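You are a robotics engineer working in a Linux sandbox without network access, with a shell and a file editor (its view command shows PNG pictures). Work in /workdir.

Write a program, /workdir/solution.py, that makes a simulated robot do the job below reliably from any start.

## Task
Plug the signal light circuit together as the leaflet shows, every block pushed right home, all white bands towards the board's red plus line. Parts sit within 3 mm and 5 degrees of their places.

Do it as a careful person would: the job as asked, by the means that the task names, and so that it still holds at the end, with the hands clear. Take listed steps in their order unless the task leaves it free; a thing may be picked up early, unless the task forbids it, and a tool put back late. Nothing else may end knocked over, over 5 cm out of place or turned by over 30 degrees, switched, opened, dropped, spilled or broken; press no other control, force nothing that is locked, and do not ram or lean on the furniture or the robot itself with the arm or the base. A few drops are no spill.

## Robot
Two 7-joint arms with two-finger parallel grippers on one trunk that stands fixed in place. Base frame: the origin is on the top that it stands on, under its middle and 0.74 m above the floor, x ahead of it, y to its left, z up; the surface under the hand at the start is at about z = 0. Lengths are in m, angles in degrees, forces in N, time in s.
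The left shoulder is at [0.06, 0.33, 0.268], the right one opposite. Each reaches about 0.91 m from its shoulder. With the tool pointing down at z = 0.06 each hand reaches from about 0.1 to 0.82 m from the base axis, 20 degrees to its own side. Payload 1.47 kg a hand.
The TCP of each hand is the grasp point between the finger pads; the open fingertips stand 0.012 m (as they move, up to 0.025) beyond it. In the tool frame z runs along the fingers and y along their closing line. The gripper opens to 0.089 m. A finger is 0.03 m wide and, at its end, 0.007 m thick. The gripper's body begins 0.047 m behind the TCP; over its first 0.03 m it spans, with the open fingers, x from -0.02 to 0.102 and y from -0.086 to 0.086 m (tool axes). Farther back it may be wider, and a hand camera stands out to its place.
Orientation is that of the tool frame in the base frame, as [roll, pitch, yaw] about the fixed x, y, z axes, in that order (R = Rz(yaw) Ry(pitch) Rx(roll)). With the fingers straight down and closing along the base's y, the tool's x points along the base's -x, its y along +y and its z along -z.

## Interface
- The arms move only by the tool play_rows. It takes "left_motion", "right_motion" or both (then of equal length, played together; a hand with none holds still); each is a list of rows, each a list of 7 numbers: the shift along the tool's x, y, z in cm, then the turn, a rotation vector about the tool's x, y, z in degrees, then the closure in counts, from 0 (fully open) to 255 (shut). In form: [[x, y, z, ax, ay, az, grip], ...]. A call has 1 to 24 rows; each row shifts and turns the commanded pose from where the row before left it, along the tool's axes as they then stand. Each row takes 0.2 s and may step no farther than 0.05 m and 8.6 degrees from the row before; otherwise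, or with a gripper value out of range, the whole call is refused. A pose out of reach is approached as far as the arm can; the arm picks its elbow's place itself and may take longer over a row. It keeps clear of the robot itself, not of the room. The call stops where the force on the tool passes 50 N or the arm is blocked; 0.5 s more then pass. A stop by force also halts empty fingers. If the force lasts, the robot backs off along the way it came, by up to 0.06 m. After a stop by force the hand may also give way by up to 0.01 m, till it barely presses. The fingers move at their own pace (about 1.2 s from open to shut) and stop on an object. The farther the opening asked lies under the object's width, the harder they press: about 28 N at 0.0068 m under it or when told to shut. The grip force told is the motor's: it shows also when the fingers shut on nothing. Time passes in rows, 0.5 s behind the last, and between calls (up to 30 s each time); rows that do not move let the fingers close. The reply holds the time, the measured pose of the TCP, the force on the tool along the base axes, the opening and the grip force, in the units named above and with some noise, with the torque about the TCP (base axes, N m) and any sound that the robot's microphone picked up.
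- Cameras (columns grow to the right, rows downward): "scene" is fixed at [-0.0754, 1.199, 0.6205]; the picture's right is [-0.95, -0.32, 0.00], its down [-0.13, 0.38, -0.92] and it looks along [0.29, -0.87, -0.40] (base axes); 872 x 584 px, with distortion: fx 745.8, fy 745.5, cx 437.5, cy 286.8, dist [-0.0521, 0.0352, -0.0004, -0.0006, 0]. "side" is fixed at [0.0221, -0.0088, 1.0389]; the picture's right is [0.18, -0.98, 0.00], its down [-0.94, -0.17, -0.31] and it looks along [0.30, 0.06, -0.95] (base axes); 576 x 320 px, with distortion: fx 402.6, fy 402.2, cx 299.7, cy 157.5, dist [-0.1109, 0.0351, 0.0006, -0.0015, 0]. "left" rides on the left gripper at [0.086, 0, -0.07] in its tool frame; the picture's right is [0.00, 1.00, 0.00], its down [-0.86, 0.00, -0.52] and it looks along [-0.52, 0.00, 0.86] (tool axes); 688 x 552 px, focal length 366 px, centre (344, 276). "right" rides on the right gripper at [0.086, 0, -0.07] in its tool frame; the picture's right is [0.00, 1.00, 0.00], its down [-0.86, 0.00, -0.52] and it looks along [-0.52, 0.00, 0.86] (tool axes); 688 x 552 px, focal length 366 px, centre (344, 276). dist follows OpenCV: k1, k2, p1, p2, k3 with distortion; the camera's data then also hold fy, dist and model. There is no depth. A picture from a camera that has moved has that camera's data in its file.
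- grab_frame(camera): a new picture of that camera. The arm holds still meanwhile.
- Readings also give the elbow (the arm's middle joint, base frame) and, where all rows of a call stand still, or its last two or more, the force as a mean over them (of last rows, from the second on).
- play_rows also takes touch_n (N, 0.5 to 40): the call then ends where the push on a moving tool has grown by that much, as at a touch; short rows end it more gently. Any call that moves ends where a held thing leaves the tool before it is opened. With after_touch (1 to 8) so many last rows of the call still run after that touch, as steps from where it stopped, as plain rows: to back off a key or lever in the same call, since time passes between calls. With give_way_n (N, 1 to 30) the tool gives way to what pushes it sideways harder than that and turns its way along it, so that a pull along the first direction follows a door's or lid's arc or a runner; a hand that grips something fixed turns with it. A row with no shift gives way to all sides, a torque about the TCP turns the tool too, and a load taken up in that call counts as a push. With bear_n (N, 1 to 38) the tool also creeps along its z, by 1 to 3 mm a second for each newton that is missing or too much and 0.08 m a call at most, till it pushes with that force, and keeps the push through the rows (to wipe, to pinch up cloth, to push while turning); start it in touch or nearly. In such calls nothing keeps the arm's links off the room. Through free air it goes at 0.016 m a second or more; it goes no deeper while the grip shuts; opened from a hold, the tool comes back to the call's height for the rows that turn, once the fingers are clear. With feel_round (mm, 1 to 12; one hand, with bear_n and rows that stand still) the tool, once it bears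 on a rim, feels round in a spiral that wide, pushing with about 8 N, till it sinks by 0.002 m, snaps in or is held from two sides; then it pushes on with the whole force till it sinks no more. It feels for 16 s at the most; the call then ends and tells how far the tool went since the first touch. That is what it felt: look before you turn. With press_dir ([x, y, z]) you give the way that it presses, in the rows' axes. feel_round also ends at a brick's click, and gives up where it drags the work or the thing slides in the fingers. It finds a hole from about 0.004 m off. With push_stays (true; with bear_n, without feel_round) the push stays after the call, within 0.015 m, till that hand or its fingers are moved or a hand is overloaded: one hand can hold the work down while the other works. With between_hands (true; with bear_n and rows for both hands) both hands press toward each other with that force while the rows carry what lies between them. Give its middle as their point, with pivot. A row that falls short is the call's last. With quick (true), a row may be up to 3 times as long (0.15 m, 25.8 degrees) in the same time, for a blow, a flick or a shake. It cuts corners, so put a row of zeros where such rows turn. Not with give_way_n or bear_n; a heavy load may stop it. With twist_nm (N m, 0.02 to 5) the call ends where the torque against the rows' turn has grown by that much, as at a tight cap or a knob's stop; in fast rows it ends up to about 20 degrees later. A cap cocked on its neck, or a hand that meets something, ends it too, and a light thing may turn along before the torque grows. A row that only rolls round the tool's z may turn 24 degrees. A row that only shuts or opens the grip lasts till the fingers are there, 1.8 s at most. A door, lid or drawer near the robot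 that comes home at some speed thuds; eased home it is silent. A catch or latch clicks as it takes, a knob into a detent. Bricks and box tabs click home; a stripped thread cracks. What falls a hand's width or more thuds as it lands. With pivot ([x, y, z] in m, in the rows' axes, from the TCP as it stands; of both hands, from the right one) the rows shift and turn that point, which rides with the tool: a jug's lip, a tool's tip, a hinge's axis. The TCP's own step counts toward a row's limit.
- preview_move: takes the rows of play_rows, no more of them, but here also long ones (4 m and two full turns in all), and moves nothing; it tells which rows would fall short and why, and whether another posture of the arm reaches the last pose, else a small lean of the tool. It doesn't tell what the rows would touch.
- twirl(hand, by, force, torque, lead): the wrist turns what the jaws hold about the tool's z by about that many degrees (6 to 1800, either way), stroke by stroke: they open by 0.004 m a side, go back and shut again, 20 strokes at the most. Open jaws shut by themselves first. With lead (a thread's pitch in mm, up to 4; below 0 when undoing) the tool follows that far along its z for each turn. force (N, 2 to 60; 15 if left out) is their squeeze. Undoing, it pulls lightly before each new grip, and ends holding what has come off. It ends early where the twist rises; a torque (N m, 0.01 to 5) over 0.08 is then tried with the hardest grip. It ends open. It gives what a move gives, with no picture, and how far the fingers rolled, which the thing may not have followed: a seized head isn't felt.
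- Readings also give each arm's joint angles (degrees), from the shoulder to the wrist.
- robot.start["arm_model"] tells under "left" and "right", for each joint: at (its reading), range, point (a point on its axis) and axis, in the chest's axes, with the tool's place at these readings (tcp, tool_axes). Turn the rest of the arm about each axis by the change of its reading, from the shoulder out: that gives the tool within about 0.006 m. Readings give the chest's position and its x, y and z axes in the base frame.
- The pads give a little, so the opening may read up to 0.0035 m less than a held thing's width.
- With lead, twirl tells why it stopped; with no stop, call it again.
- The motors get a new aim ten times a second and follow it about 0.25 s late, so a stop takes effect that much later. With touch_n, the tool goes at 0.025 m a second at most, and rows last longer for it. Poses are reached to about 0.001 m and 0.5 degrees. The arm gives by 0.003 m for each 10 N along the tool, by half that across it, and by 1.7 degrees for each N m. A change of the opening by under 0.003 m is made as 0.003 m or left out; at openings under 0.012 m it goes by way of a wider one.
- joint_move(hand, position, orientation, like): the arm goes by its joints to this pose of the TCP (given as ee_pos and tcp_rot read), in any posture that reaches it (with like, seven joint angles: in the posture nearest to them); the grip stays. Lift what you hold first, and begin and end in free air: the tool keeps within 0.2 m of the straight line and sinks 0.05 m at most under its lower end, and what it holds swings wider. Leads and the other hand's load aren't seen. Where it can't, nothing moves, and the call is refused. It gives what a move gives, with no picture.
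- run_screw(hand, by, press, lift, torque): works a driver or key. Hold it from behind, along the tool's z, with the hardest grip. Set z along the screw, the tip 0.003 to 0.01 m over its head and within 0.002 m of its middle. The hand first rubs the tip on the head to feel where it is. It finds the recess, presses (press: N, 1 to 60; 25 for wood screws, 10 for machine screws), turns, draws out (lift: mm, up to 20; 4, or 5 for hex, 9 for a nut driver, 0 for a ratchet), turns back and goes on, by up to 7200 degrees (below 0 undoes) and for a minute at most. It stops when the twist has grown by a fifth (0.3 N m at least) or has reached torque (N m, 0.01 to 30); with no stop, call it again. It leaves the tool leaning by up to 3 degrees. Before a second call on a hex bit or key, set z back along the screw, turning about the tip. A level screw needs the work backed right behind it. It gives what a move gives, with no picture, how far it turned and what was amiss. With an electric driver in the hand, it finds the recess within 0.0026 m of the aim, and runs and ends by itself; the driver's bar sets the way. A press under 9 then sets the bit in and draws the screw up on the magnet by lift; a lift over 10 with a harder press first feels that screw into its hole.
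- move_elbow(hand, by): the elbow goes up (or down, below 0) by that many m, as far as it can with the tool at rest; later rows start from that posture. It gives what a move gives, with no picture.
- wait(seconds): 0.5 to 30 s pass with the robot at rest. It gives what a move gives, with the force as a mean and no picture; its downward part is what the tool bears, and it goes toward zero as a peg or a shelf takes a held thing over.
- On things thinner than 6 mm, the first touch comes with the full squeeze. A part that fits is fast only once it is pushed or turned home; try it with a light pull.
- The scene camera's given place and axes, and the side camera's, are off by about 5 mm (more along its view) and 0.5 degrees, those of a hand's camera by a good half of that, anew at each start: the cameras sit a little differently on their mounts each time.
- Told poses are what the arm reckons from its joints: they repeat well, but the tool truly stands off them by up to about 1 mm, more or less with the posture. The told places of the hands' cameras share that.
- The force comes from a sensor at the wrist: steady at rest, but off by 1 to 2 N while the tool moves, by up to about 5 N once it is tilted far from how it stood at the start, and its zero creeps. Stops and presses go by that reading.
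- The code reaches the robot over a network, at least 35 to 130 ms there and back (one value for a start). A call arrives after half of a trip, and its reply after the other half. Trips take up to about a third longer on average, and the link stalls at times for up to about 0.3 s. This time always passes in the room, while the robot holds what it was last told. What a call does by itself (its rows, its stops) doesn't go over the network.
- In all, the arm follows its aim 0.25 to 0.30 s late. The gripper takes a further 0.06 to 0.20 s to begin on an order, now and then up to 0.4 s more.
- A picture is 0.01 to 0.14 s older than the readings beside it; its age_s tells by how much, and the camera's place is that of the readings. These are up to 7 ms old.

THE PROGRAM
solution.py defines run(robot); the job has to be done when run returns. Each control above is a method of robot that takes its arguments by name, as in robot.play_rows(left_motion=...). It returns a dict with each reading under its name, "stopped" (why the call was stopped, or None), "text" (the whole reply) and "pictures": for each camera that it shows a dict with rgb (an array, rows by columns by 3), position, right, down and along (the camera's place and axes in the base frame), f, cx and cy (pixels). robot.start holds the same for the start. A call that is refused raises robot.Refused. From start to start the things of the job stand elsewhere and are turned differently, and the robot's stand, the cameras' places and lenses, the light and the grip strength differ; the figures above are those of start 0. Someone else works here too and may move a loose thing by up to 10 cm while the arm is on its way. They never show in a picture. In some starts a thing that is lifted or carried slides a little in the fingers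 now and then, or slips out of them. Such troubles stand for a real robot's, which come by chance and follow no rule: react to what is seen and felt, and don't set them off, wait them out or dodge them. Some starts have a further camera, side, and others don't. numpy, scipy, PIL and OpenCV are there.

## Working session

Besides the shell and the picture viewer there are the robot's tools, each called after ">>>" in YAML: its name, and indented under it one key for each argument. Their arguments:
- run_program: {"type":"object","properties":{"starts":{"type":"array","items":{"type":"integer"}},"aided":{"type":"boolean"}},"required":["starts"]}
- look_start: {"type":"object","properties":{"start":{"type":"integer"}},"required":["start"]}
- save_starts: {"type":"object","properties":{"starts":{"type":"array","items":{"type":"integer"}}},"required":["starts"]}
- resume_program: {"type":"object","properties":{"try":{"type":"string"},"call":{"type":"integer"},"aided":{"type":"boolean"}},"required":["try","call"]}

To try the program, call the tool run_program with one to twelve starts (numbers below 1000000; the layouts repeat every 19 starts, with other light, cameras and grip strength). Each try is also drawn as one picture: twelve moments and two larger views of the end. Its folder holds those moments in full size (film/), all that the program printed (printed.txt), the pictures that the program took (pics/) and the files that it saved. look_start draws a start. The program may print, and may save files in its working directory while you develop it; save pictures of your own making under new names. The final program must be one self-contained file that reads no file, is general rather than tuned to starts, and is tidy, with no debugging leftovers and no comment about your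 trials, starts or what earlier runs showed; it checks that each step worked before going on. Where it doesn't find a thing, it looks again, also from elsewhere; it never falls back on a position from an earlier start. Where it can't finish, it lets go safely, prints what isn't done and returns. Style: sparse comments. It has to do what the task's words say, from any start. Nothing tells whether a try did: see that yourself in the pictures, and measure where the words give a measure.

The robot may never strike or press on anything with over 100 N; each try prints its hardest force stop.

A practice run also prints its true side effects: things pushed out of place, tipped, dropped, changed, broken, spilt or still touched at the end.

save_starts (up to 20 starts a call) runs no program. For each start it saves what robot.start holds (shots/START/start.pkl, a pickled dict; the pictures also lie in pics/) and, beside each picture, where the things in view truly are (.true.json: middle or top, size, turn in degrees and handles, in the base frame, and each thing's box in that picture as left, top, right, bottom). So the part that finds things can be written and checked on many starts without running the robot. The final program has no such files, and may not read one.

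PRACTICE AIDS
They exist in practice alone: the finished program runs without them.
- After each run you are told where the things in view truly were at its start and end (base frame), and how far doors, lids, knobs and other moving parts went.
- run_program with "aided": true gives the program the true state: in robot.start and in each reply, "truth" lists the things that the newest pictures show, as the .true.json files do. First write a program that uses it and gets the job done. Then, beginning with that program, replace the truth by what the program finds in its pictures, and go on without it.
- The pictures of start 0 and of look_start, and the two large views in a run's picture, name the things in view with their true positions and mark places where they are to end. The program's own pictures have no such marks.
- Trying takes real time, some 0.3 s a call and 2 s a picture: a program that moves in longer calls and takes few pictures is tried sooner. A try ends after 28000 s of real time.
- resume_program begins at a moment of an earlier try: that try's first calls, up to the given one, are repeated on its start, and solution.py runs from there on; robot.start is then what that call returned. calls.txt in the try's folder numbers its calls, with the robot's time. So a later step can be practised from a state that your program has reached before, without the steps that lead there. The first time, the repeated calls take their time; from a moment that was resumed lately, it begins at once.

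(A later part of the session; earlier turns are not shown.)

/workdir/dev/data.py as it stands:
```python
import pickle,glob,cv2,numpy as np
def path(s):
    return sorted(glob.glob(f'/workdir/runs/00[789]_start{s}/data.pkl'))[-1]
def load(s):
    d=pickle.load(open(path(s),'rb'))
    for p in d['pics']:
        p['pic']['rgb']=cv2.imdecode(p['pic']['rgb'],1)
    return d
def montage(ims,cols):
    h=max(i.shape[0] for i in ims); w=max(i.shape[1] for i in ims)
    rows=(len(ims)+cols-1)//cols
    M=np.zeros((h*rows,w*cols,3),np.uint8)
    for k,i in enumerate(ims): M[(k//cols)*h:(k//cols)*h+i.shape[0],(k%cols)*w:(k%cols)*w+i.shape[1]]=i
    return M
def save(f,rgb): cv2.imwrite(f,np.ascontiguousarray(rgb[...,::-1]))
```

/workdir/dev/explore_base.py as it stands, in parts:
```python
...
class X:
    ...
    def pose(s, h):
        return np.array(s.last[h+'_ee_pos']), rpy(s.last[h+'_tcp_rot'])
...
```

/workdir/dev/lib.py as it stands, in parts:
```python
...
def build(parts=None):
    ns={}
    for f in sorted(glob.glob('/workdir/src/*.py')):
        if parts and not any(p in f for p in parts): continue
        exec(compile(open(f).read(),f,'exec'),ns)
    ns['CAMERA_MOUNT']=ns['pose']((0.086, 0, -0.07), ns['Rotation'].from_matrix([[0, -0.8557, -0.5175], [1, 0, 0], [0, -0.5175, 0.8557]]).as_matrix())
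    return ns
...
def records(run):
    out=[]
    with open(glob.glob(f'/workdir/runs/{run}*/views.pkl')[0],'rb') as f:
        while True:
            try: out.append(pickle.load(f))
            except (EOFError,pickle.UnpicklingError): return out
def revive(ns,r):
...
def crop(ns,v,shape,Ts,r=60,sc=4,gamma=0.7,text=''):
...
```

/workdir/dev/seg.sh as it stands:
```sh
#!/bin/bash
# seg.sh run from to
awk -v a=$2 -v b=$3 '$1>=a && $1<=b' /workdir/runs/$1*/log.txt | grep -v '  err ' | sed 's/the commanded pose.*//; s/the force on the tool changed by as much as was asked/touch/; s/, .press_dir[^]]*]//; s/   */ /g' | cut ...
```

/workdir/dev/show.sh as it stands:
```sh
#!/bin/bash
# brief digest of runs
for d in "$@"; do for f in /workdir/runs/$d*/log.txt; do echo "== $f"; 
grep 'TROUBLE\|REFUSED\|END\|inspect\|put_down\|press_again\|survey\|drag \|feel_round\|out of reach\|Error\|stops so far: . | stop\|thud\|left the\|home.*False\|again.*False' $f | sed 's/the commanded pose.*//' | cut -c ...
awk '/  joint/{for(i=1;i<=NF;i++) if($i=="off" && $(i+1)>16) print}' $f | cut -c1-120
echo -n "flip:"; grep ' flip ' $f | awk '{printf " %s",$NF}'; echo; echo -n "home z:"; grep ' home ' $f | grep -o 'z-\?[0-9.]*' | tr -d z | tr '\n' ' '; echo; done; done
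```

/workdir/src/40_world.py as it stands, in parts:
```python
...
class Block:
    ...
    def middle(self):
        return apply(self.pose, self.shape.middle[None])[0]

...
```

>>> run_program:
  starts: [100,101,102,103,104,105,106,107,108,109]

```text
start 100: the program ran to its end; ended at 705 s after 436 calls; force stops 0; side effects: none; picture: runs/021_start100/film.png
truly, at the start (base frame, m): plug-in board middle [0.325, 0.123, 0.014], turned -4.0 degrees; battery block middle [0.227, -0.235, 0.01], turned 93.0 degrees; fuse block middle [0.335, 0.347, 0.029], turned -90.0 degrees; link block middle [0.376, -0.266, 0.011], turned -159.0 degrees; green button block middle [0.277, 0.347, 0.029], turned -90.0 degrees; resistor block middle [0.393, 0.283, 0.029], turned -90.0 degrees; green light block middle [0.449, -0.188, 0.011], turned -141.0 degrees; red button block middle [0.393, -0.207, 0.029], turned -90.0 degrees; resistor block middle [0.212, -0.137, 0.011], turned -81.0 degrees; red light block middle [0.196, 0.289, 0.011], turned -101.0 degrees; yellow button block middle [0.335, -0.143, 0.029], turned -90.0 degrees; resistor block middle [0.335, 0.283, 0.029], turned -90.0 degrees; yellow light block middle [0.393, 0.347, 0.033], turned 90.0 degrees; blue block rack middle [0.335, -0.175, 0.011], turned -90.0 degrees; black block rack middle [0.335, 0.315, 0.011], turned -90.0 degrees; signal circuit leaflet middle [0.609, 0.027, 0.133], turned -92.0 degrees
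truly, at the end (base frame, m): plug-in board middle [0.325, 0.123, 0.014], turned -4.0 degrees; battery block middle [0.225, 0.078, 0.053], turned -4.0 degrees; fuse block middle [0.229, 0.13, 0.035], turned 176.0 degrees; link block middle [0.233, 0.182, 0.036], turned -4.0 degrees; green button block middle [0.295, 0.073, 0.035], turned 176.0 degrees; resistor block middle [0.299, 0.125, 0.035], turned 176.0 degrees; green light block middle [0.303, 0.177, 0.039], turned -4.0 degrees; red button block middle [0.356, 0.069, 0.035], turned -4.0 degrees; resistor block middle [0.421, 0.116, 0.035], turned 176.0 degrees; red light block middle [0.364, 0.172, 0.039], turned -4.0 degrees; yellow button block middle [0.417, 0.064, 0.035], turned -4.0 degrees; resistor block middle [0.36, 0.12, 0.035], turned 176.0 degrees; yellow light block middle [0.424, 0.168, 0.039], turned -4.0 degrees; black block rack middle [0.335, 0.315, 0.011], turned -90.0 degrees; signal circuit leaflet middle [0.609, 0.027, 0.133], turned -92.0 degrees; blue block rack middle [0.335, -0.175, 0.011], turned -90.0 degrees
Starting afresh: the fingertips did not meet the red light.
The circuit is complete.

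start 101: the program ran to its end; ended at 548 s after 337 calls; force stops 0; side effects: none; picture: runs/021_start101/film.png
truly, at the start (base frame, m): plug-in board middle [0.335, -0.08, 0.014], turned -90.0 degrees; battery block middle [0.19, -0.323, 0.01], turned -112.0 degrees; fuse block middle [0.335, 0.197, 0.029], turned -90.0 degrees; link block middle [0.316, -0.395, 0.029], turned -86.0 degrees; green button block middle [0.277, 0.197, 0.029], turned -90.0 degrees; resistor block middle [0.393, 0.133, 0.029], turned -90.0 degrees; green light block middle [0.393, -0.293, 0.033], turned -90.0 degrees; red button block middle [0.451, -0.352, 0.011], turned 73.0 degrees; resistor block middle [0.277, -0.293, 0.029], turned -90.0 degrees; red light block middle [0.216, 0.166, 0.011], turned 31.0 degrees; yellow button block middle [0.335, -0.293, 0.029], turned -90.0 degrees; resistor block middle [0.335, 0.133, 0.029], turned -90.0 degrees; yellow light block middle [0.393, 0.197, 0.033], turned 90.0 degrees; signal circuit leaflet middle [0.599, -0.048, 0.133], turned -87.0 degrees; black block rack middle [0.335, 0.165, 0.011], turned -90.0 degrees; blue block rack middle [0.335, -0.325, 0.011], turned -90.0 degrees
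truly, at the end (base frame, m): plug-in board middle [0.335, -0.079, 0.014], turned -90.0 degrees; battery block middle [0.283, 0.017, 0.053], turned -90.0 degrees; fuse block middle [0.335, 0.017, 0.035], turned -90.0 degrees; link block middle [0.387, 0.016, 0.035], turned 90.0 degrees; green button block middle [0.283, -0.053, 0.035], turned -90.0 degrees; resistor block middle [0.335, -0.114, 0.035], turned -90.0 degrees; green light block middle [0.387, -0.054, 0.039], turned -90.0 degrees; red button block middle [0.283, -0.114, 0.035], turned -90.0 degrees; resistor block middle [0.334, -0.175, 0.035], turned -90.0 degrees; red light block middle [0.387, -0.115, 0.039], turned -90.0 degrees; yellow button block middle [0.282, -0.175, 0.035], turned -90.0 degrees; resistor block middle [0.335, -0.053, 0.035], turned -90.0 degrees; yellow light block middle [0.386, -0.176, 0.039], turned -90.0 degrees; black block rack middle [0.335, 0.165, 0.011], turned -90.0 degrees; signal circuit leaflet middle [0.599, -0.048, 0.133], turned -87.0 degrees; blue block rack middle [0.335, -0.325, 0.011], turned -90.0 degrees
The circuit is complete.

start 102: the program ran to its end; ended at 506 s after 323 calls; force stops 0; side effects: none; picture: runs/021_start102/film.png
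truly, at the start (base frame, m): plug-in board middle [0.285, -0.03, 0.014], turned -90.0 degrees; battery block middle [0.227, -0.307, 0.047], turned -90.0 degrees; fuse block middle [0.257, 0.281, 0.029], turned -90.0 degrees; link block middle [0.285, -0.307, 0.029], turned -90.0 degrees; green button block middle [0.227, 0.247, 0.029], turned -90.0 degrees; resistor block middle [0.343, 0.183, 0.029], turned -90.0 degrees; green light block middle [0.343, -0.243, 0.033], turned -90.0 degrees; red button block middle [0.343, -0.307, 0.029], turned -90.0 degrees; resistor block middle [0.17, -0.323, 0.011], turned 92.0 degrees; red light block middle [0.16, 0.143, 0.011], turned 30.0 degrees; yellow button block middle [0.285, -0.243, 0.029], turned -90.0 degrees; resistor block middle [0.285, 0.183, 0.029], turned -90.0 degrees; yellow light block middle [0.343, 0.247, 0.033], turned 90.0 degrees; signal circuit leaflet middle [0.543, -0.076, 0.133], turned -96.0 degrees; black block rack middle [0.285, 0.215, 0.011], turned -90.0 degrees; blue block rack middle [0.285, -0.275, 0.011], turned -90.0 degrees
truly, at the end (base frame, m): plug-in board middle [0.285, -0.03, 0.014], turned -90.0 degrees; battery block middle [0.233, 0.066, 0.053], turned -90.0 degrees; fuse block middle [0.285, 0.066, 0.035], turned -90.0 degrees; link block middle [0.337, 0.066, 0.035], turned -90.0 degrees; green button block middle [0.233, -0.004, 0.035], turned -90.0 degrees; resistor block middle [0.285, -0.065, 0.035], turned -90.0 degrees; green light block middle [0.337, -0.004, 0.039], turned -90.0 degrees; red button block middle [0.233, -0.065, 0.035], turned -90.0 degrees; resistor block middle [0.285, -0.126, 0.035], turned 90.0 degrees; red light block middle [0.337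, -0.065, 0.039], turned -90.0 degrees; yellow button block middle [0.233, -0.126, 0.035], turned -90.0 degrees; resistor block middle [0.285, -0.004, 0.035], turned -90.0 degrees; yellow light block middle [0.337, -0.126, 0.039], turned -90.0 degrees; signal circuit leaflet middle [0.543, -0.076, 0.133], turned -96.0 degrees; black block rack middle [0.285, 0.215, 0.011], turned -90.0 degrees; blue block rack middle [0.285, -0.275, 0.011], turned -90.0 degrees
The circuit is complete.

start 103: the program ran to its end; ended at 850 s after 539 calls; force stops 0; side effects: none; picture: runs/021_start103/film.png
truly, at the start (base frame, m): plug-in board middle [0.247, 0.001, 0.014], turned 15.0 degrees; battery block middle [0.185, -0.348, 0.01], turned 133.0 degrees; fuse block middle [0.285, 0.252, 0.029], turned -92.0 degrees; link block middle [0.285, -0.307, 0.029], turned -90.0 degrees; green button block middle [0.227, 0.254, 0.029], turned -92.0 degrees; resistor block middle [0.341, 0.186, 0.029], turned -92.0 degrees; green light block middle [0.395, -0.242, 0.011], turned 86.0 degrees; red button block middle [0.343, -0.307, 0.029], turned -90.0 degrees; resistor block middle [0.163, -0.237, 0.011], turned 88.0 degrees; red light block middle [0.142, 0.192, 0.011], turned -159.0 degrees; yellow button block middle [0.315, -0.187, 0.011], turned 99.0 degrees; resistor block middle [0.283, 0.188, 0.029], turned -92.0 degrees; yellow light block middle [0.343, 0.25, 0.033], turned 88.0 degrees; signal circuit leaflet middle [0.547, -0.029, 0.133], turned -85.0 degrees; black block rack middle [0.284, 0.22, 0.011], turned -92.0 degrees; blue block rack middle [0.285, -0.275, 0.011], turned -90.0 degrees
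truly, at the end (base frame, m): plug-in board middle [0.247, 0.001, 0.014], turned 15.0 degrees; battery block middle [0.167, -0.074, 0.053], turned 15.0 degrees; fuse block middle [0.154, -0.023, 0.035], turned -165.0 degrees; link block middle [0.141, 0.027, 0.035], turned -165.0 degrees; green button block middle [0.235, -0.056, 0.035], turned -165.0 degrees; resistor block middle [0.281, 0.01, 0.035], turned -165.0 degrees; green light block middle [0.209, 0.045, 0.039], turned 15.0 degrees; red button block middle [0.294, -0.04, 0.035], turned 15.0 degrees; resistor block middle [0.34, 0.026, 0.035], turned -165.0 degrees; red light block middle [0.268, 0.06, 0.039], turned 15.0 degrees; yellow button block middle [0.353, -0.025, 0.035], turned -165.0 degrees; resistor block middle [0.222, -0.005, 0.035], turned -165.0 degrees; yellow light block middle [0.327, 0.076, 0.039], turned 15.0 degrees; black block rack middle [0.284, 0.219, 0.011], turned -92.0 degrees; signal circuit leaflet middle [0.547, -0.029, 0.133], turned -85.0 degrees; blue block rack middle [0.285, -0.275, 0.011], turned -90.0 degrees
Starting afresh: the battery is not where it was.
Starting afresh: the battery is not where it was.
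Starting afresh: the left hand did not get hold of the battery.
Starting afresh: the battery is not where it was.
The circuit is complete.

start 104: the program ran to its end; ended at 621 s after 392 calls; force stops 0; side effects: none; picture: runs/021_start104/film.png
truly, at the start (base frame, m): plug-in board middle [0.335, 0.07, 0.014], turned -90.0 degrees; battery block middle [0.257, -0.207, 0.047], turned -90.0 degrees; fuse block middle [0.335, 0.347, 0.029], turned -90.0 degrees; link block middle [0.386, -0.276, 0.011], turned 122.0 degrees; green button block middle [0.277, 0.347, 0.029], turned -90.0 degrees; resistor block middle [0.393, 0.283, 0.029], turned -90.0 degrees; green light block middle [0.425, -0.103, 0.011], turned 177.0 degrees; red button block middle [0.442, -0.209, 0.011], turned -173.0 degrees; resistor block middle [0.257, -0.143, 0.029], turned -90.0 degrees; red light block middle [0.221, 0.299, 0.011], turned 94.0 degrees; yellow button block middle [0.358, -0.089, 0.011], turned -11.0 degrees; resistor block middle [0.335, 0.283, 0.029], turned -90.0 degrees; yellow light block middle [0.343, 0.42, 0.011], turned -28.0 degrees; black block rack middle [0.335, 0.315, 0.011], turned -90.0 degrees; signal circuit leaflet middle [0.588, 0.175, 0.133], turned -85.0 degrees; blue block rack middle [0.315, -0.175, 0.011], turned -90.0 degrees
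truly, at the end (base frame, m): plug-in board middle [0.335, 0.07, 0.014], turned -90.0 degrees; battery block middle [0.283, 0.166, 0.053], turned -90.0 degrees; fuse block middle [0.335, 0.166, 0.035], turned -90.0 degrees; link block middle [0.387, 0.166, 0.036], turned -90.0 degrees; green button block middle [0.283, 0.096, 0.035], turned -90.0 degrees; resistor block middle [0.335, 0.096, 0.035], turned -90.0 degrees; green light block middle [0.387, 0.096, 0.039], turned -90.0 degrees; red button block middle [0.283, 0.035, 0.035], turned -90.0 degrees; resistor block middle [0.335, -0.026, 0.035], turned -90.0 degrees; red light block middle [0.387, 0.035, 0.039], turned -90.0 degrees; yellow button block middle [0.283, -0.026, 0.035], turned -90.0 degrees; resistor block middle [0.335, 0.035, 0.035], turned -90.0 degrees; yellow light block middle [0.387, -0.026, 0.039], turned -90.0 degrees; blue block rack middle [0.315, -0.176, 0.011], turned -90.0 degrees; signal circuit leaflet middle [0.588, 0.175, 0.133], turned -85.0 degrees; black block rack middle [0.335, 0.315, 0.011], turned -90.0 degrees
The circuit is complete.

start 105: the program ran to its end; ended at 565 s after 348 calls; force stops 0; side effects: none; picture: runs/021_start105/film.png
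truly, at the start (base frame, m): plug-in board middle [0.335, 0.07, 0.014], turned -90.0 degrees; battery block middle [0.219, -0.186, 0.01], turned 89.0 degrees; fuse block middle [0.335, 0.347, 0.029], turned -90.0 degrees; link block middle [0.344, -0.205, 0.029], turned -92.0 degrees; green button block middle [0.277, 0.347, 0.029], turned -90.0 degrees; resistor block middle [0.393, 0.283, 0.029], turned -90.0 degrees; green light block middle [0.404, -0.142, 0.033], turned -92.0 degrees; red button block middle [0.402, -0.206, 0.029], turned -92.0 degrees; resistor block middle [0.158, -0.103, 0.011], turned -37.0 degrees; red light block middle [0.277, 0.283, 0.033], turned 90.0 degrees; yellow button block middle [0.346, -0.141, 0.029], turned -92.0 degrees; resistor block middle [0.335, 0.283, 0.029], turned -90.0 degrees; yellow light block middle [0.481, 0.341, 0.011], turned -170.0 degrees; black block rack middle [0.335, 0.315, 0.011], turned -90.0 degrees; blue block rack middle [0.345, -0.173, 0.011], turned -92.0 degrees; signal circuit leaflet middle [0.611, 0.081, 0.133], turned -91.0 degrees
truly, at the end (base frame, m): plug-in board middle [0.335, 0.07, 0.014], turned -90.0 degrees; battery block middle [0.283, 0.166, 0.053], turned -90.0 degrees; fuse block middle [0.335, 0.166, 0.035], turned -90.0 degrees; link block middle [0.387, 0.166, 0.035], turned -90.0 degrees; green button block middle [0.283, 0.096, 0.035], turned -90.0 degrees; resistor block middle [0.335, 0.096, 0.035], turned -90.0 degrees; green light block middle [0.387, 0.096, 0.039], turned -90.0 degrees; red button block middle [0.283, 0.035, 0.035], turned -90.0 degrees; resistor block middle [0.335, -0.026, 0.035], turned 90.0 degrees; red light block middle [0.387, 0.035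, 0.039], turned -90.0 degrees; yellow button block middle [0.283, -0.026, 0.035], turned -90.0 degrees; resistor block middle [0.335, 0.035, 0.035], turned -90.0 degrees; yellow light block middle [0.387, -0.026, 0.039], turned -90.0 degrees; blue block rack middle [0.345, -0.173, 0.011], turned -91.0 degrees; signal circuit leaflet middle [0.611, 0.081, 0.133], turned -91.0 degrees; black block rack middle [0.335, 0.315, 0.011], turned -90.0 degrees
The circuit is complete.

start 106: the program ran to its end; ended at 648 s after 400 calls; force stops 0; side effects: none; picture: runs/021_start106/film.png
truly, at the start (base frame, m): plug-in board middle [0.335, 0.07, 0.014], turned -90.0 degrees; battery block middle [0.184, -0.246, 0.01], turned -25.0 degrees; fuse block middle [0.335, 0.347, 0.029], turned -90.0 degrees; link block middle [0.344, -0.218, 0.029], turned -86.0 degrees; green button block middle [0.277, 0.347, 0.029], turned -90.0 degrees; resistor block middle [0.449, 0.294, 0.011], turned -71.0 degrees; green light block middle [0.397, -0.15, 0.033], turned -86.0 degrees; red button block middle [0.402, -0.214, 0.029], turned -86.0 degrees; resistor block middle [0.209, -0.173, 0.011], turned -56.0 degrees; red light block middle [0.277, 0.283, 0.033], turned 90.0 degrees; yellow button block middle [0.339, -0.155, 0.029], turned -86.0 degrees; resistor block middle [0.335, 0.283, 0.029], turned -90.0 degrees; yellow light block middle [0.411, 0.438, 0.011], turned 142.0 degrees; signal circuit leaflet middle [0.58, 0.03, 0.133], turned -85.0 degrees; blue block rack middle [0.341, -0.186, 0.011], turned -86.0 degrees; black block rack middle [0.335, 0.315, 0.011], turned -90.0 degrees
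truly, at the end (base frame, m): plug-in board middle [0.335, 0.07, 0.014], turned -90.0 degrees; battery block middle [0.283, 0.166, 0.053], turned -90.0 degrees; fuse block middle [0.335, 0.166, 0.035], turned -90.0 degrees; link block middle [0.387, 0.166, 0.035], turned -90.0 degrees; green button block middle [0.283, 0.096, 0.035], turned -90.0 degrees; resistor block middle [0.335, -0.026, 0.035], turned 90.0 degrees; green light block middle [0.387, 0.096, 0.039], turned -90.0 degrees; red button block middle [0.283, 0.035, 0.035], turned -90.0 degrees; resistor block middle [0.335, 0.035, 0.035], turned 90.0 degrees; red light block middle [0.387, 0.035, 0.039], turned -90.0 degrees; yellow button block middle [0.283, -0.026, 0.035], turned -90.0 degrees; resistor block middle [0.335, 0.096, 0.035], turned -90.0 degrees; yellow light block middle [0.387, -0.026, 0.039], turned -90.0 degrees; signal circuit leaflet middle [0.58, 0.03, 0.133], turned -85.0 degrees; blue block rack middle [0.341, -0.186, 0.011], turned -86.0 degrees; small bulb middle [0.515, 0.195, 0.679], turned 90.0 degrees
Starting afresh: the left hand did not get hold of the resistor.
Starting afresh: the right arm found no way to the other hand.
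The circuit is complete.

start 107: the program ran to its end; ended at 598 s after 382 calls; force stops 0; side effects: none; picture: runs/021_start107/film.png
truly, at the start (base frame, m): plug-in board middle [0.335, 0.07, 0.014], turned -90.0 degrees; battery block middle [0.217, -0.24, 0.01], turned 84.0 degrees; fuse block middle [0.335, 0.347, 0.029], turned -90.0 degrees; link block middle [0.346, -0.217, 0.029], turned -87.0 degrees; green button block middle [0.277, 0.347, 0.029], turned -90.0 degrees; resistor block middle [0.393, 0.283, 0.029], turned -90.0 degrees; green light block middle [0.395, -0.093, 0.011], turned 107.0 degrees; red button block middle [0.404, -0.214, 0.029], turned -87.0 degrees; resistor block middle [0.228, -0.143, 0.011], turned 113.0 degrees; red light block middle [0.235, 0.237, 0.011], turned 93.0 degrees; yellow button block middle [0.343, -0.153, 0.029], turned -87.0 degrees; resistor block middle [0.335, 0.283, 0.029], turned -90.0 degrees; yellow light block middle [0.393, 0.347, 0.033], turned 90.0 degrees; black block rack middle [0.335, 0.315, 0.011], turned -90.0 degrees; signal circuit leaflet middle [0.592, 0.002, 0.133], turned -89.0 degrees; blue block rack middle [0.344, -0.185, 0.011], turned -87.0 degrees
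truly, at the end (base frame, m): plug-in board middle [0.335, 0.07, 0.014], turned -90.0 degrees; battery block middle [0.283, 0.166, 0.053], turned -90.0 degrees; fuse block middle [0.335, 0.166, 0.035], turned -90.0 degrees; link block middle [0.387, 0.166, 0.035], turned -90.0 degrees; green button block middle [0.283, 0.096, 0.035], turned -90.0 degrees; resistor block middle [0.335, 0.096, 0.035], turned -90.0 degrees; green light block middle [0.387, 0.096, 0.039], turned -90.0 degrees; red button block middle [0.283, 0.035, 0.035], turned -90.0 degrees; resistor block middle [0.335, -0.026, 0.035], turned 90.0 degrees; red light block middle [0.387, 0.035, 0.039], turned -90.0 degrees; yellow button block middle [0.283, -0.026, 0.035], turned -90.0 degrees; resistor block middle [0.335, 0.035, 0.035], turned -90.0 degrees; yellow light block middle [0.387, -0.026, 0.039], turned -90.0 degrees; blue block rack middle [0.344, -0.185, 0.011], turned -87.0 degrees; signal circuit leaflet middle [0.592, 0.002, 0.133], turned -89.0 degrees; black block rack middle [0.335, 0.315, 0.011], turned -90.0 degrees
Starting afresh: the left hand did not get hold of the battery.
The circuit is complete.

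start 108: the program ran to its end; ended at 688 s after 442 calls; force stops 0; side effects: none; picture: runs/021_start108/film.png
truly, at the start (base frame, m): plug-in board middle [0.335, 0.02, 0.014], turned -90.0 degrees; battery block middle [0.214, -0.333, 0.01], turned -46.0 degrees; fuse block middle [0.335, 0.297, 0.029], turned -90.0 degrees; link block middle [0.339, -0.248, 0.029], turned -93.0 degrees; green button block middle [0.277, 0.297, 0.029], turned -90.0 degrees; resistor block middle [0.393, 0.233, 0.029], turned -90.0 degrees; green light block middle [0.4, -0.187, 0.033], turned -93.0 degrees; red button block middle [0.396, -0.251, 0.029], turned -93.0 degrees; resistor block middle [0.166, -0.149, 0.011], turned -136.0 degrees; red light block middle [0.199, 0.23, 0.011], turned 81.0 degrees; yellow button block middle [0.342, -0.184, 0.029], turned -93.0 degrees; resistor block middle [0.335, 0.233, 0.029], turned -90.0 degrees; yellow light block middle [0.393, 0.297, 0.033], turned 90.0 degrees; signal circuit leaflet middle [0.608, 0.138, 0.133], turned -92.0 degrees; black block rack middle [0.335, 0.265, 0.011], turned -90.0 degrees; blue block rack middle [0.34, -0.216, 0.011], turned -93.0 degrees
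truly, at the end (base frame, m): plug-in board middle [0.335, 0.02, 0.014], turned -90.0 degrees; battery block middle [0.282, 0.116, 0.053], turned -90.0 degrees; fuse block middle [0.334, 0.116, 0.035], turned -90.0 degrees; link block middle [0.386, 0.116, 0.036], turned -90.0 degrees; green button block middle [0.283, 0.046, 0.035], turned -90.0 degrees; resistor block middle [0.335, 0.046, 0.035], turned -90.0 degrees; green light block middle [0.387, 0.046, 0.039], turned -90.0 degrees; red button block middle [0.283, -0.015, 0.035], turned -90.0 degrees; resistor block middle [0.335, -0.076, 0.035], turned 90.0 degrees; red light block middle [0.387, -0.015, 0.039], turned -90.0 degrees; yellow button block middle [0.283, -0.076, 0.035], turned -90.0 degrees; resistor block middle [0.335, -0.015, 0.035], turned -90.0 degrees; yellow light block middle [0.387, -0.076, 0.039], turned -90.0 degrees; blue block rack middle [0.34, -0.216, 0.011], turned -93.0 degrees; black block rack middle [0.335, 0.265, 0.011], turned -90.0 degrees; signal circuit leaflet middle [0.608, 0.138, 0.133], turned -92.0 degrees
Starting afresh: the yellow button met something above the board.
The circuit is complete.

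start 109: the program ran to its end; ended at 573 s after 349 calls; force stops 0; side effects: none; picture: runs/021_start109/film.png
truly, at the start (base frame, m): plug-in board middle [0.299, 0.067, 0.014], turned -42.0 degrees; battery block middle [0.215, -0.237, 0.01], turned -94.0 degrees; fuse block middle [0.335, 0.347, 0.029], turned -90.0 degrees; link block middle [0.335, -0.207, 0.029], turned -90.0 degrees; green button block middle [0.277, 0.347, 0.029], turned -90.0 degrees; resistor block middle [0.393, 0.283, 0.029], turned -90.0 degrees; green light block middle [0.393, -0.143, 0.033], turned -90.0 degrees; red button block middle [0.401, -0.295, 0.011], turned -78.0 degrees; resistor block middle [0.277, -0.143, 0.029], turned -90.0 degrees; red light block middle [0.184, 0.277, 0.011], turned 140.0 degrees; yellow button block middle [0.335, -0.143, 0.029], turned -90.0 degrees; resistor block middle [0.335, 0.283, 0.029], turned -90.0 degrees; yellow light block middle [0.386, 0.444, 0.011], turned -28.0 degrees; signal circuit leaflet middle [0.608, -0.004, 0.133], turned -89.0 degrees; black block rack middle [0.335, 0.315, 0.011], turned -90.0 degrees; blue block rack middle [0.335, -0.175, 0.011], turned -90.0 degrees
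truly, at the end (base frame, m): plug-in board middle [0.299, 0.066, 0.014], turned -42.0 degrees; battery block middle [0.193, 0.092, 0.053], turned -42.0 degrees; fuse block middle [0.227, 0.13, 0.035], turned 138.0 degrees; link block middle [0.262, 0.169, 0.036], turned -42.0 degrees; green button block middle [0.245, 0.045, 0.035], turned -42.0 degrees; resistor block middle [0.325, 0.043, 0.035], turned -42.0 degrees; green light block middle [0.314, 0.123, 0.039], turned -42.0 degrees; red button block middle [0.29, 0.004, 0.035], turned 138.0 degrees; resistor block middle [0.279, 0.084, 0.036], turned -42.0 degrees; red light block middle [0.359, 0.082, 0.039], turned -42.0 degrees; yellow button block middle [0.336, -0.036, 0.035], turned -42.0 degrees; resistor block middle [0.37, 0.002, 0.035], turned -42.0 degrees; yellow light block middle [0.405, 0.041, 0.039], turned -42.0 degrees; blue block rack middle [0.335, -0.175, 0.011], turned -90.0 degrees; black block rack middle [0.335, 0.315, 0.011], turned -90.0 degrees; signal circuit leaflet middle [0.608, -0.004, 0.133], turned -89.0 degrees
The circuit is complete.
```

```bash
cd /workdir; W=150 dev/show.sh 021 | grep -v 'feel_round\|survey green\|^home z\|  joint '; for f in runs/021*/log.txt; do echo -n "$(grep -c 'snap' $f)/$(grep -c 'push_home' $f)/$(grep -c feel_round $f) "; done
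```

```text
== /workdir/runs/021_start100/log.txt
  46   56.0 drag right green light None c0.2 at [ 0.4482 -0.1888  0.0105]
 124  192.0 drag right red light None c0.7 at [0.1955 0.2883 0.0105]
 132  209.4 TROUBLE drag the fingertips did not meet the red light
 134  214.5 survey red light 
 163  251.4 drag left red light None c0.8 at [0.1654 0.3506 0.0105]
 262  432.1 drag left resistor None c0.1 at [ 0.2122 -0.1414  0.0105]
 328  534.1 drag right link None c0.1 at [ 0.3789 -0.2643  0.0105]
 436  704.9 END real 1455
flip: 0.177 0.181 0.116 0.119 0.137 0.138 0.108 0.286 0.118
== /workdir/runs/021_start101/log.txt
 154  250.0 drag right red button None c0.0 at [ 0.4511 -0.3476  0.0105]
 337  547.5 END real 1239
flip: 0.281 0.112 0.296 0.173
== /workdir/runs/021_start102/log.txt
 189  290.3 drag right resistor None c1.1 at [ 0.1701 -0.3185  0.0105]
 323  506.1 END real 1152
flip: 0.295 0.112 0.297 0.185
== /workdir/runs/021_start103/log.txt
  46   57.7 drag right green light None c0.3 at [ 0.3953 -0.2415  0.0105]
 217  342.2 drag left resistor None c0.5 at [ 0.1633 -0.2329  0.0105]
 344  549.0  again 67 battery False [ 0. -0. -0. -0.  0. -0.] e0.44 b0.50 m0.12 s1.00
 344  549.0 TROUBLE take the battery is not where it was
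 345  550.3 survey battery 
 382  619.7   rows left 8 [ -2.92  -0.   -10.9    0.     0.     0.  ] 255 {} -> [0.1876, -0.3454, 0.0391] [-0.4, -0.5, -0.5] 0.0792 left hand out of r
 383  624.4 put_down left
 394  642.4  again 78 battery False [ 0. -0.  0.  0.  0. -0.] e0.15 b0.42 m0.01 s1.00
 394  642.4 TROUBLE take the battery is not where it was
 395  643.6 survey battery 
 432  696.7 TROUBLE take the left hand did not get hold of the battery
 434  702.4 survey battery 
 466  745.3  again 96 battery False [ 0.  0.  0. -0.  0. -0.] e0.15 b0.69 m0.99 s1.00
 466  745.3 TROUBLE take the battery is not where it was
 467  746.6 survey battery 
 539  850.0 END real 1929
flip: 0.145 0.180 0.108 0.104 0.266 0.119 0.167 0.216 0.042 0.181 0.154 0.160
== /workdir/runs/021_start104/log.txt
 114  179.4 drag right red light None c0.4 at [0.2207 0.2993 0.0105]
 266  417.0 drag left yellow button None c0.1 at [ 0.3618 -0.0894  0.0105]
 392  621.3 END real 1425
flip: 0.113 0.130 0.133 0.105 0.113 0.188
== /workdir/runs/021_start105/log.txt
 204  340.9 REFUSED joint_move it found no way there; nothing moved
 206  343.1 REFUSED joint_move it found no way there; nothing moved
 207  343.1 REFUSED joint_move it found no way there; nothing moved
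 290  472.8 drag left battery None c0.1 at [ 0.2187 -0.2011  0.0105]
 348  564.4 END real 1287
flip: 0.320 0.314 0.125 0.183 0.189 0.134
== /workdir/runs/021_start106/log.txt
 129  211.9 TROUBLE take the left hand did not get hold of the resistor
 131  217.5 survey resistor 
 249  402.3 drag left resistor None c0.3 at [0.45   0.2897 0.0105]
 360  589.0 TROUBLE hand_over the right arm found no way to the other hand
 400  647.9 END real 1464
flip: 0.314 0.318 0.075 0.168
== /workdir/runs/021_start107/log.txt
 304  475.2 TROUBLE take the left hand did not get hold of the battery
 306  480.7 survey battery 
 382  597.9 END real 1335
flip: 0.121 0.112 0.290 0.159 0.170
== /workdir/runs/021_start108/log.txt
 238  364.1   rows right 3 [ 0.   -0.01  6.41  0.    0.    0.01] 255 {'touch_n': 6} -> [0.2823, -0.0767, 0.1075] [-0.2, 0.1, 0.0] 0.0 stopped in row 2
 238  364.1 TROUBLE plug the yellow button met something above the board
 239  365.2 survey yellow button 
 282  435.8 inspect right
 289  447.8 put_down right
 293  458.4 survey yellow button 
 332  518.4 REFUSED joint_move it found no way there; nothing moved
 442  687.8 END real 1447
flip: 0.320 0.116 0.283 0.195
== /workdir/runs/021_start109/log.txt
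 291  477.4 drag left battery None c0.2 at [ 0.216  -0.2222  0.0105]
 349  573.2 END real 1378
flip: 0.256 0.100 0.112 0.185 0.196 0.188
12/12/0 12/12/1 12/12/0 12/12/4 12/12/0 12/12/3 12/12/1 12/12/4 12/13/2 12/12/1 
```

```bash
cd /workdir && W=240 dev/seg.sh 021_start108 232 241; echo ...; W=280 dev/seg.sh 021_start108 266 294; echo; W=200 dev/seg.sh 021_start103 380 396; W=200 dev/seg.sh 021_start103 424 433;  W=200 dev/seg.sh 021_start103 460 467; cat > dev/v_again.py <<'EOF'
import sys; sys.path.insert(0,'/workdir/dev')
from lib import *
import data
ns=build(); globals().update(ns)
ims=[]
for spec in sys.argv[1:]:
    run,kind,idx=spec.split(':'); R=records(run)
    for i in map(int,idx.split(',')):
        v,w,arms=revive(ns,R[i]); bs=[b for b in w.blocks if b.kind==kind and not b.slot] or [b for b in w.blocks if b.kind==kind]
        b=min(bs,key=lambda b:np.linalg.norm(b.middle[:2]-v.arm.pose[:2,3]))
        ims.append(crop(ns,v,b.shape,[b.pose],r=110,sc=2,text=f'{run} {i}'))
data.save('/tmp/m.png',data.montage(ims,3))
EOF
python3 dev/v_again.py 021_start103:battery:67,76,77,78,87,96
```

```text
 232 356.4 rows right 3 [-0. 0. 3. 0. 0. 0.] 160 {'touch_n': 6} -> [0.3423, -0.1841, 0.0507] [-0.2, -0.2, -0.1] 0.0328 
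 233 357.8 rows right 1 [0. 0. 0. 0. 0. 0.] 255 {} -> [0.3424, -0.1841, 0.0508] [-0.2, -0.1, 0.1] 0.0207 
 234 359.8 rows right 7 [ 0. 0. -9.03 0. 0. 0. ] 255 {} -> [0.3429, -0.1842, 0.1417] [-0.2, 0.1, -0.4] 0.0207 
 234 359.8 plug right 
 235 361.1 joint right [ 0.282 -0.076 0.141] [ 49 -18 0 151 0 48 49] off 2.0 0.0207 
 237 362.2 hold right [47] [ 0. 0. 0.5 0. 0. -0. ] e0.50 b0.72 m0.53 s0.69
 237 362.2 board 47 True [-0.1 -0. 0. 0. 0. -0. ]
 238 364.1 rows right 3 [ 0. -0.01 6.41 0. 0. 0.01] 255 {'touch_n': 6} -> [0.2823, -0.0767, 0.1075] [-0.2, 0.1, 0.0] 0.0 stopped in row 2 (right hand): the held thing left the tool; 
 238 364.1 TROUBLE plug the yellow button met something above the board
 238 364.1 recover
 239 365.2 survey yellow button 
 240 366.8 rows left 1 [0. 0. 0. 0. 0. 0.] 0 {} -> [0.2807, 0.1518, 0.2976] [0.1, -1.0, 0.4] 0.0885 
 241 368.0 joint right [ 0.367 -0.115 0.28 ] [ 41 -33 -5 143 -4 54 48] off 3.0 0.0 
...
 267 399.9 board 48 True [1.8 0.3 0. 0. 0. 0.1]
 267 399.9 take right yellow button plug c0.7 at [ 0.3003 -0.075 0.0479]
 268 407.1 rows right 1 [0. 0. 0. 0. 0. 0.] 160 {} -> [0.4147, -0.0995, 0.2207] [-0.2, -0.2, -0.1] 0.0328 
 269 408.5 joint right [ 0.306 -0.077 0.127] [ 41 -9 0 144 10 52 -147] off 0.0 0.0328 
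 271 409.5 again 56 yellow button True [ 0.4 0.1 0. 0. 0.1 -0.5] e0.43 b0.75 m0.74 s0.99
 272 411.5 rows right 2 [-0.56 -0.16 3.04 -0.09 -0.02 0.5 ] 160 {'touch_n': 6} -> [0.3058, -0.0768, 0.0958] [-0.1, -0.1, -0.3] 0.0328 
 273 413.3 rows right 3 [0. 0. 3. 0. 0. 0.] 160 {'touch_n': 6} -> [0.3004, -0.0762, 0.0662] [-0.2, -0.1, 0.0] 0.0328 
 274 414.6 rows right 1 [0. 0. 0. 0. 0. 0.] 255 {} -> [0.3004, -0.0768, 0.066] [-0.2, -2.7, 0.3] 0.0213 
 275 416.4 rows right 6 [ 1.38 0.28 -7.58 0. 0. 0. ] 255 {} -> [0.3011, -0.076, 0.1432] [-0.3, -0.1, -0.7] 0.0213 
 275 416.4 plug right 
 276 417.6 joint right [ 0.28 -0.076 0.142] [ 49 -19 0 151 0 48 -131] off 1.0 0.0213 
 278 418.6 hold right [57] [-0. 0. 2.8 -0. 0. 0. ] e0.23 b0.75 m0.41 s0.70
 278 418.6 board 57 True [0.3 0.2 0. 0. 0. 0. ]
 279 422.1 rows right 3 [-0.04 -0.03 6.64 0. -0. -0.02] 255 {'touch_n': 6} -> [0.2793, -0.0761, 0.0752] [-0.2, -0.2, -0.3] 0.0207 
 279 422.1 push_home right 
 280 423.9 rows right 13 [-0.01 0. 3.7 0. 0. 0. ] 255 {'touch_n': 22} -> [0.2799, -0.0757, 0.0692] [-0.5, -0.1, 0.6] 0.0213 stopped in row 7 (right hand): touch; 
 281 434.2 rows right 2 [0. 0. 0. 0. 0. 0.] 255 {'bear_n': 20, 'feel_round': 5} -> [0.2746, -0.0758, 0.0654] [0.2, 0.7, 1.1] 0.0207 the right tool went since the first touch: [-0.0054, 0.0002, -0.0038] | stopped in row 2 (right hand): it sank and bears again, or is held from two 
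 282 435.8 rows right 5 [-0.06 -0.05 -7.35 0. 0. 0. ] 255 {} -> [0.2743, -0.0761, 0.1391] [-0.2, -0.1, 0.0] 0.0207 
 282 435.8 inspect right
 283 439.2 joint right [ 0.32 -0.02 0.24] [ 42 -29 -5 154 57 39 -3] off 1.0 0.0207 
 284 442.1 joint left [0.307 0.119 0.267] [ 39 -28 -11 138 17 74 -42] off 0.0 0.0885 
 285 445.6 joint left [0.32 0.056 0.287] [ 39 -38 -9 153 45 48 95] off 2.0 0.0885 
 289 447.8 hold right [58, 59] [ 0. -8.4 2.6 -24.6 -0. -0. ] e0.46 b0.83 m0.09 s1.27
 289 447.8 plug right 
 289 447.8 put_down right
 290 450.7 joint right [ 0.193 -0.004 0.136] [ 63 -21 -4 159 36 35 91] off 2.0 0.0207 
 291 455.6 rows right 10 [4.12 0. 9.07 0. 0. 0. ] 255 {'touch_n': 4} -> [0.1927, -0.0041, 0.0381] [0.0, 0.3, 0.5] 0.0207 stopped in row 10 (right hand): touch; 
 292 456.6 rows right 1 [0. 0. 0. 0. 0. 0.] 171 {} -> [0.1927, -0.0042, 0.038] [-0.1, -0.1, -0.2] 0.03 
 293 458.4 rows right 6 [-3.66 -0. -8.05 0. 0. 0. ] 171 {} -> [0.1923, -0.0045, 0.1265] [-0.4, -0.2, -0.4] 0.03 
 293 458.4 survey yellow button 
 294 460.0 joint right [ 0.328 -0.121 0.285] [ 33 -42 7 149 -1 56 88] off 1.0 0.03 

 380 616.8 rows left 3 [-0. -0. 3. 0. 0. 0.] 4 {'touch_n': 6} -> [0.1881, -0.3456, 0.0192] [-0.5, -0.2, -0.1] 0.0889 
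 381 618.7 rows left 1 [0. 0. 0. 0. 0. 0.] 255 {} -> [0.1881, -0.3461, 0.0199] [-0.3, -0.9, 2.4] 0.0792 
 382 619.7 rows left 8 [ -2.92 -0. -10.9 0. 0. 0. ] 255 {} -> [0.1876, -0.3454, 0.0391] [-0.4, -0.5, -0.5] 0.0792 left hand out of reach, approached as far as the arm can: row 2 (row 2: the arm would 
 383 624.4 rows left 11 [ 0.21 2.99 -9.66 -0.09 -0.2 0.04] 255 {'touch_n': 10} -> [0.2283, -0.3489, 0.1325] [-0.3, 0.1, -0.8] 0.0792 
 383 624.4 put_down left
 384 626.2 joint left [ 0.134 -0.181 0.202] [ 76 5 1 118 16 50 113] off 5.0 0.0792 
 385 627.2 joint left [ 0.134 -0.181 0.132] [ 76 11 2 123 19 40 109] off 5.0 0.0792 
 386 632.7 rows left 12 [ 2.88 0. 10.89 0. 0. 0. ] 255 {'touch_n': 4} -> [0.1338, -0.1813, 0.0201] [-0.4, -0.3, 0.0] 0.0792 stopped in row 12 (left hand): touch; 
 387 633.9 rows left 1 [0. 0. 0. 0. 0. 0.] 7 {} -> [0.1338, -0.1813, 0.02] [-0.3, -0.2, -0.4] 0.0869 
 388 636.1 rows left 8 [ -2.71 -0. -10.25 0. 0. 0. ] 7 {} -> [0.1338, -0.1816, 0.1262] [-0.4, 0.1, -0.4] 0.0869 
 390 637.1 flip battery 0.216
 390 637.1 again 77 battery True [ 0. 1. 0.6 -0.2 0. -0. ] e0.51 b0.92 m0.89 s1.00
 390 637.1 take left battery pass c1.8 at [ 0.144 -0.1925 0.0125]
 391 639.1 rows left 1 [0. 0. 0. 0. 0. 0.] 117 {} -> [0.1339, -0.1818, 0.1261] [-0.3, 0.0, -0.4] 0.048 
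 392 641.3 joint left [ 0.144 -0.193 0.125] [ 81 18 0 112 0 50 36] off 3.0 0.048 
 394 642.4 flip battery 0.042
 394 642.4 again 78 battery False [ 0. -0. 0. 0. 0. -0.] e0.15 b0.42 m0.01 s1.00
 394 642.4 TROUBLE take the battery is not where it was
 394 642.4 recover
 395 643.6 survey battery 
 396 645.2 rows left 1 [0. 0. 0. 0. 0. 0.] 0 {} -> [0.1434, -0.1933, 0.1248] [-0.2, -0.4, -0.1] 0.0889 
 424 680.1 joint right [0.118 0.09 0.362] [ 69 -30 9 131 11 55 -145] off 0.0 0.0884 
 425 682.3 joint right [ 0.262 -0.013 0.76 ] [ 47 -38 6 97 2 51 -154] off 2.0 0.0884 
 426 687.1 joint left [ 0.138 -0.19 0.126] [ 83 11 0 124 -17 34 53] off 2.0 0.0484 
 428 688.1 flip battery 0.181
 428 688.1 again 87 battery True [0. 0.7 0.5 0. 0. 0. ] e0.52 b0.86 m0.44 s1.00
 429 691.6 rows left 3 [-1.77 -0.07 6.42 0. 0. -0.02] 117 {'touch_n': 6} -> [0.1384, -0.1899, 0.0598] [-0.5, 0.1, 0.2] 0.0484 
 430 693.4 rows left 3 [0. 0. 3. 0. 0. 0.] 117 {'touch_n': 6} -> [0.144, -0.1948, 0.0308] [-0.3, -0.2, 0.3] 0.0484 
 431 695.4 rows left 1 [0. 0. 0. 0. 0. 0.] 255 {} -> [0.1439, -0.1947, 0.0308] [-0.3, 0.0, 0.4] 0.0 
 432 696.7 rows left 1 [0. 0. 0. 0. 0. 0.] 117 {} -> [0.1439, -0.1947, 0.0308] [-0.4, -0.3, 0.3] 0.0484 
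 432 696.7 TROUBLE take the left hand did not get hold of the battery
 432 696.7 recover
 461 734.1 board 88 True [-0.2 0.1 0. 0. 0. -0. ]
 461 734.1 take left battery pass c2.3 at [ 0.0575 -0.1064 0.0105]
 462 740.8 rows left 1 [0. 0. 0. 0. 0. 0.] 117 {} -> [0.3626, 0.2093, 0.2357] [0.3, 0.4, 0.0] 0.0484 
 463 742.0 joint left [0.291 0.093 0.231] [ 42 -14 1 129 3 81 -157] off 1.0 0.0484 
 464 744.3 joint left [ 0.067 -0.117 0.126] [ 82 12 3 119 10 62 -147] off 4.0 0.0484 
 466 745.3 flip battery 0.154
 466 745.3 again 96 battery False [ 0. 0. 0. -0. 0. -0.] e0.15 b0.69 m0.99 s1.00
 466 745.3 TROUBLE take the battery is not where it was
 466 745.3 recover
 467 746.6 survey battery 
```

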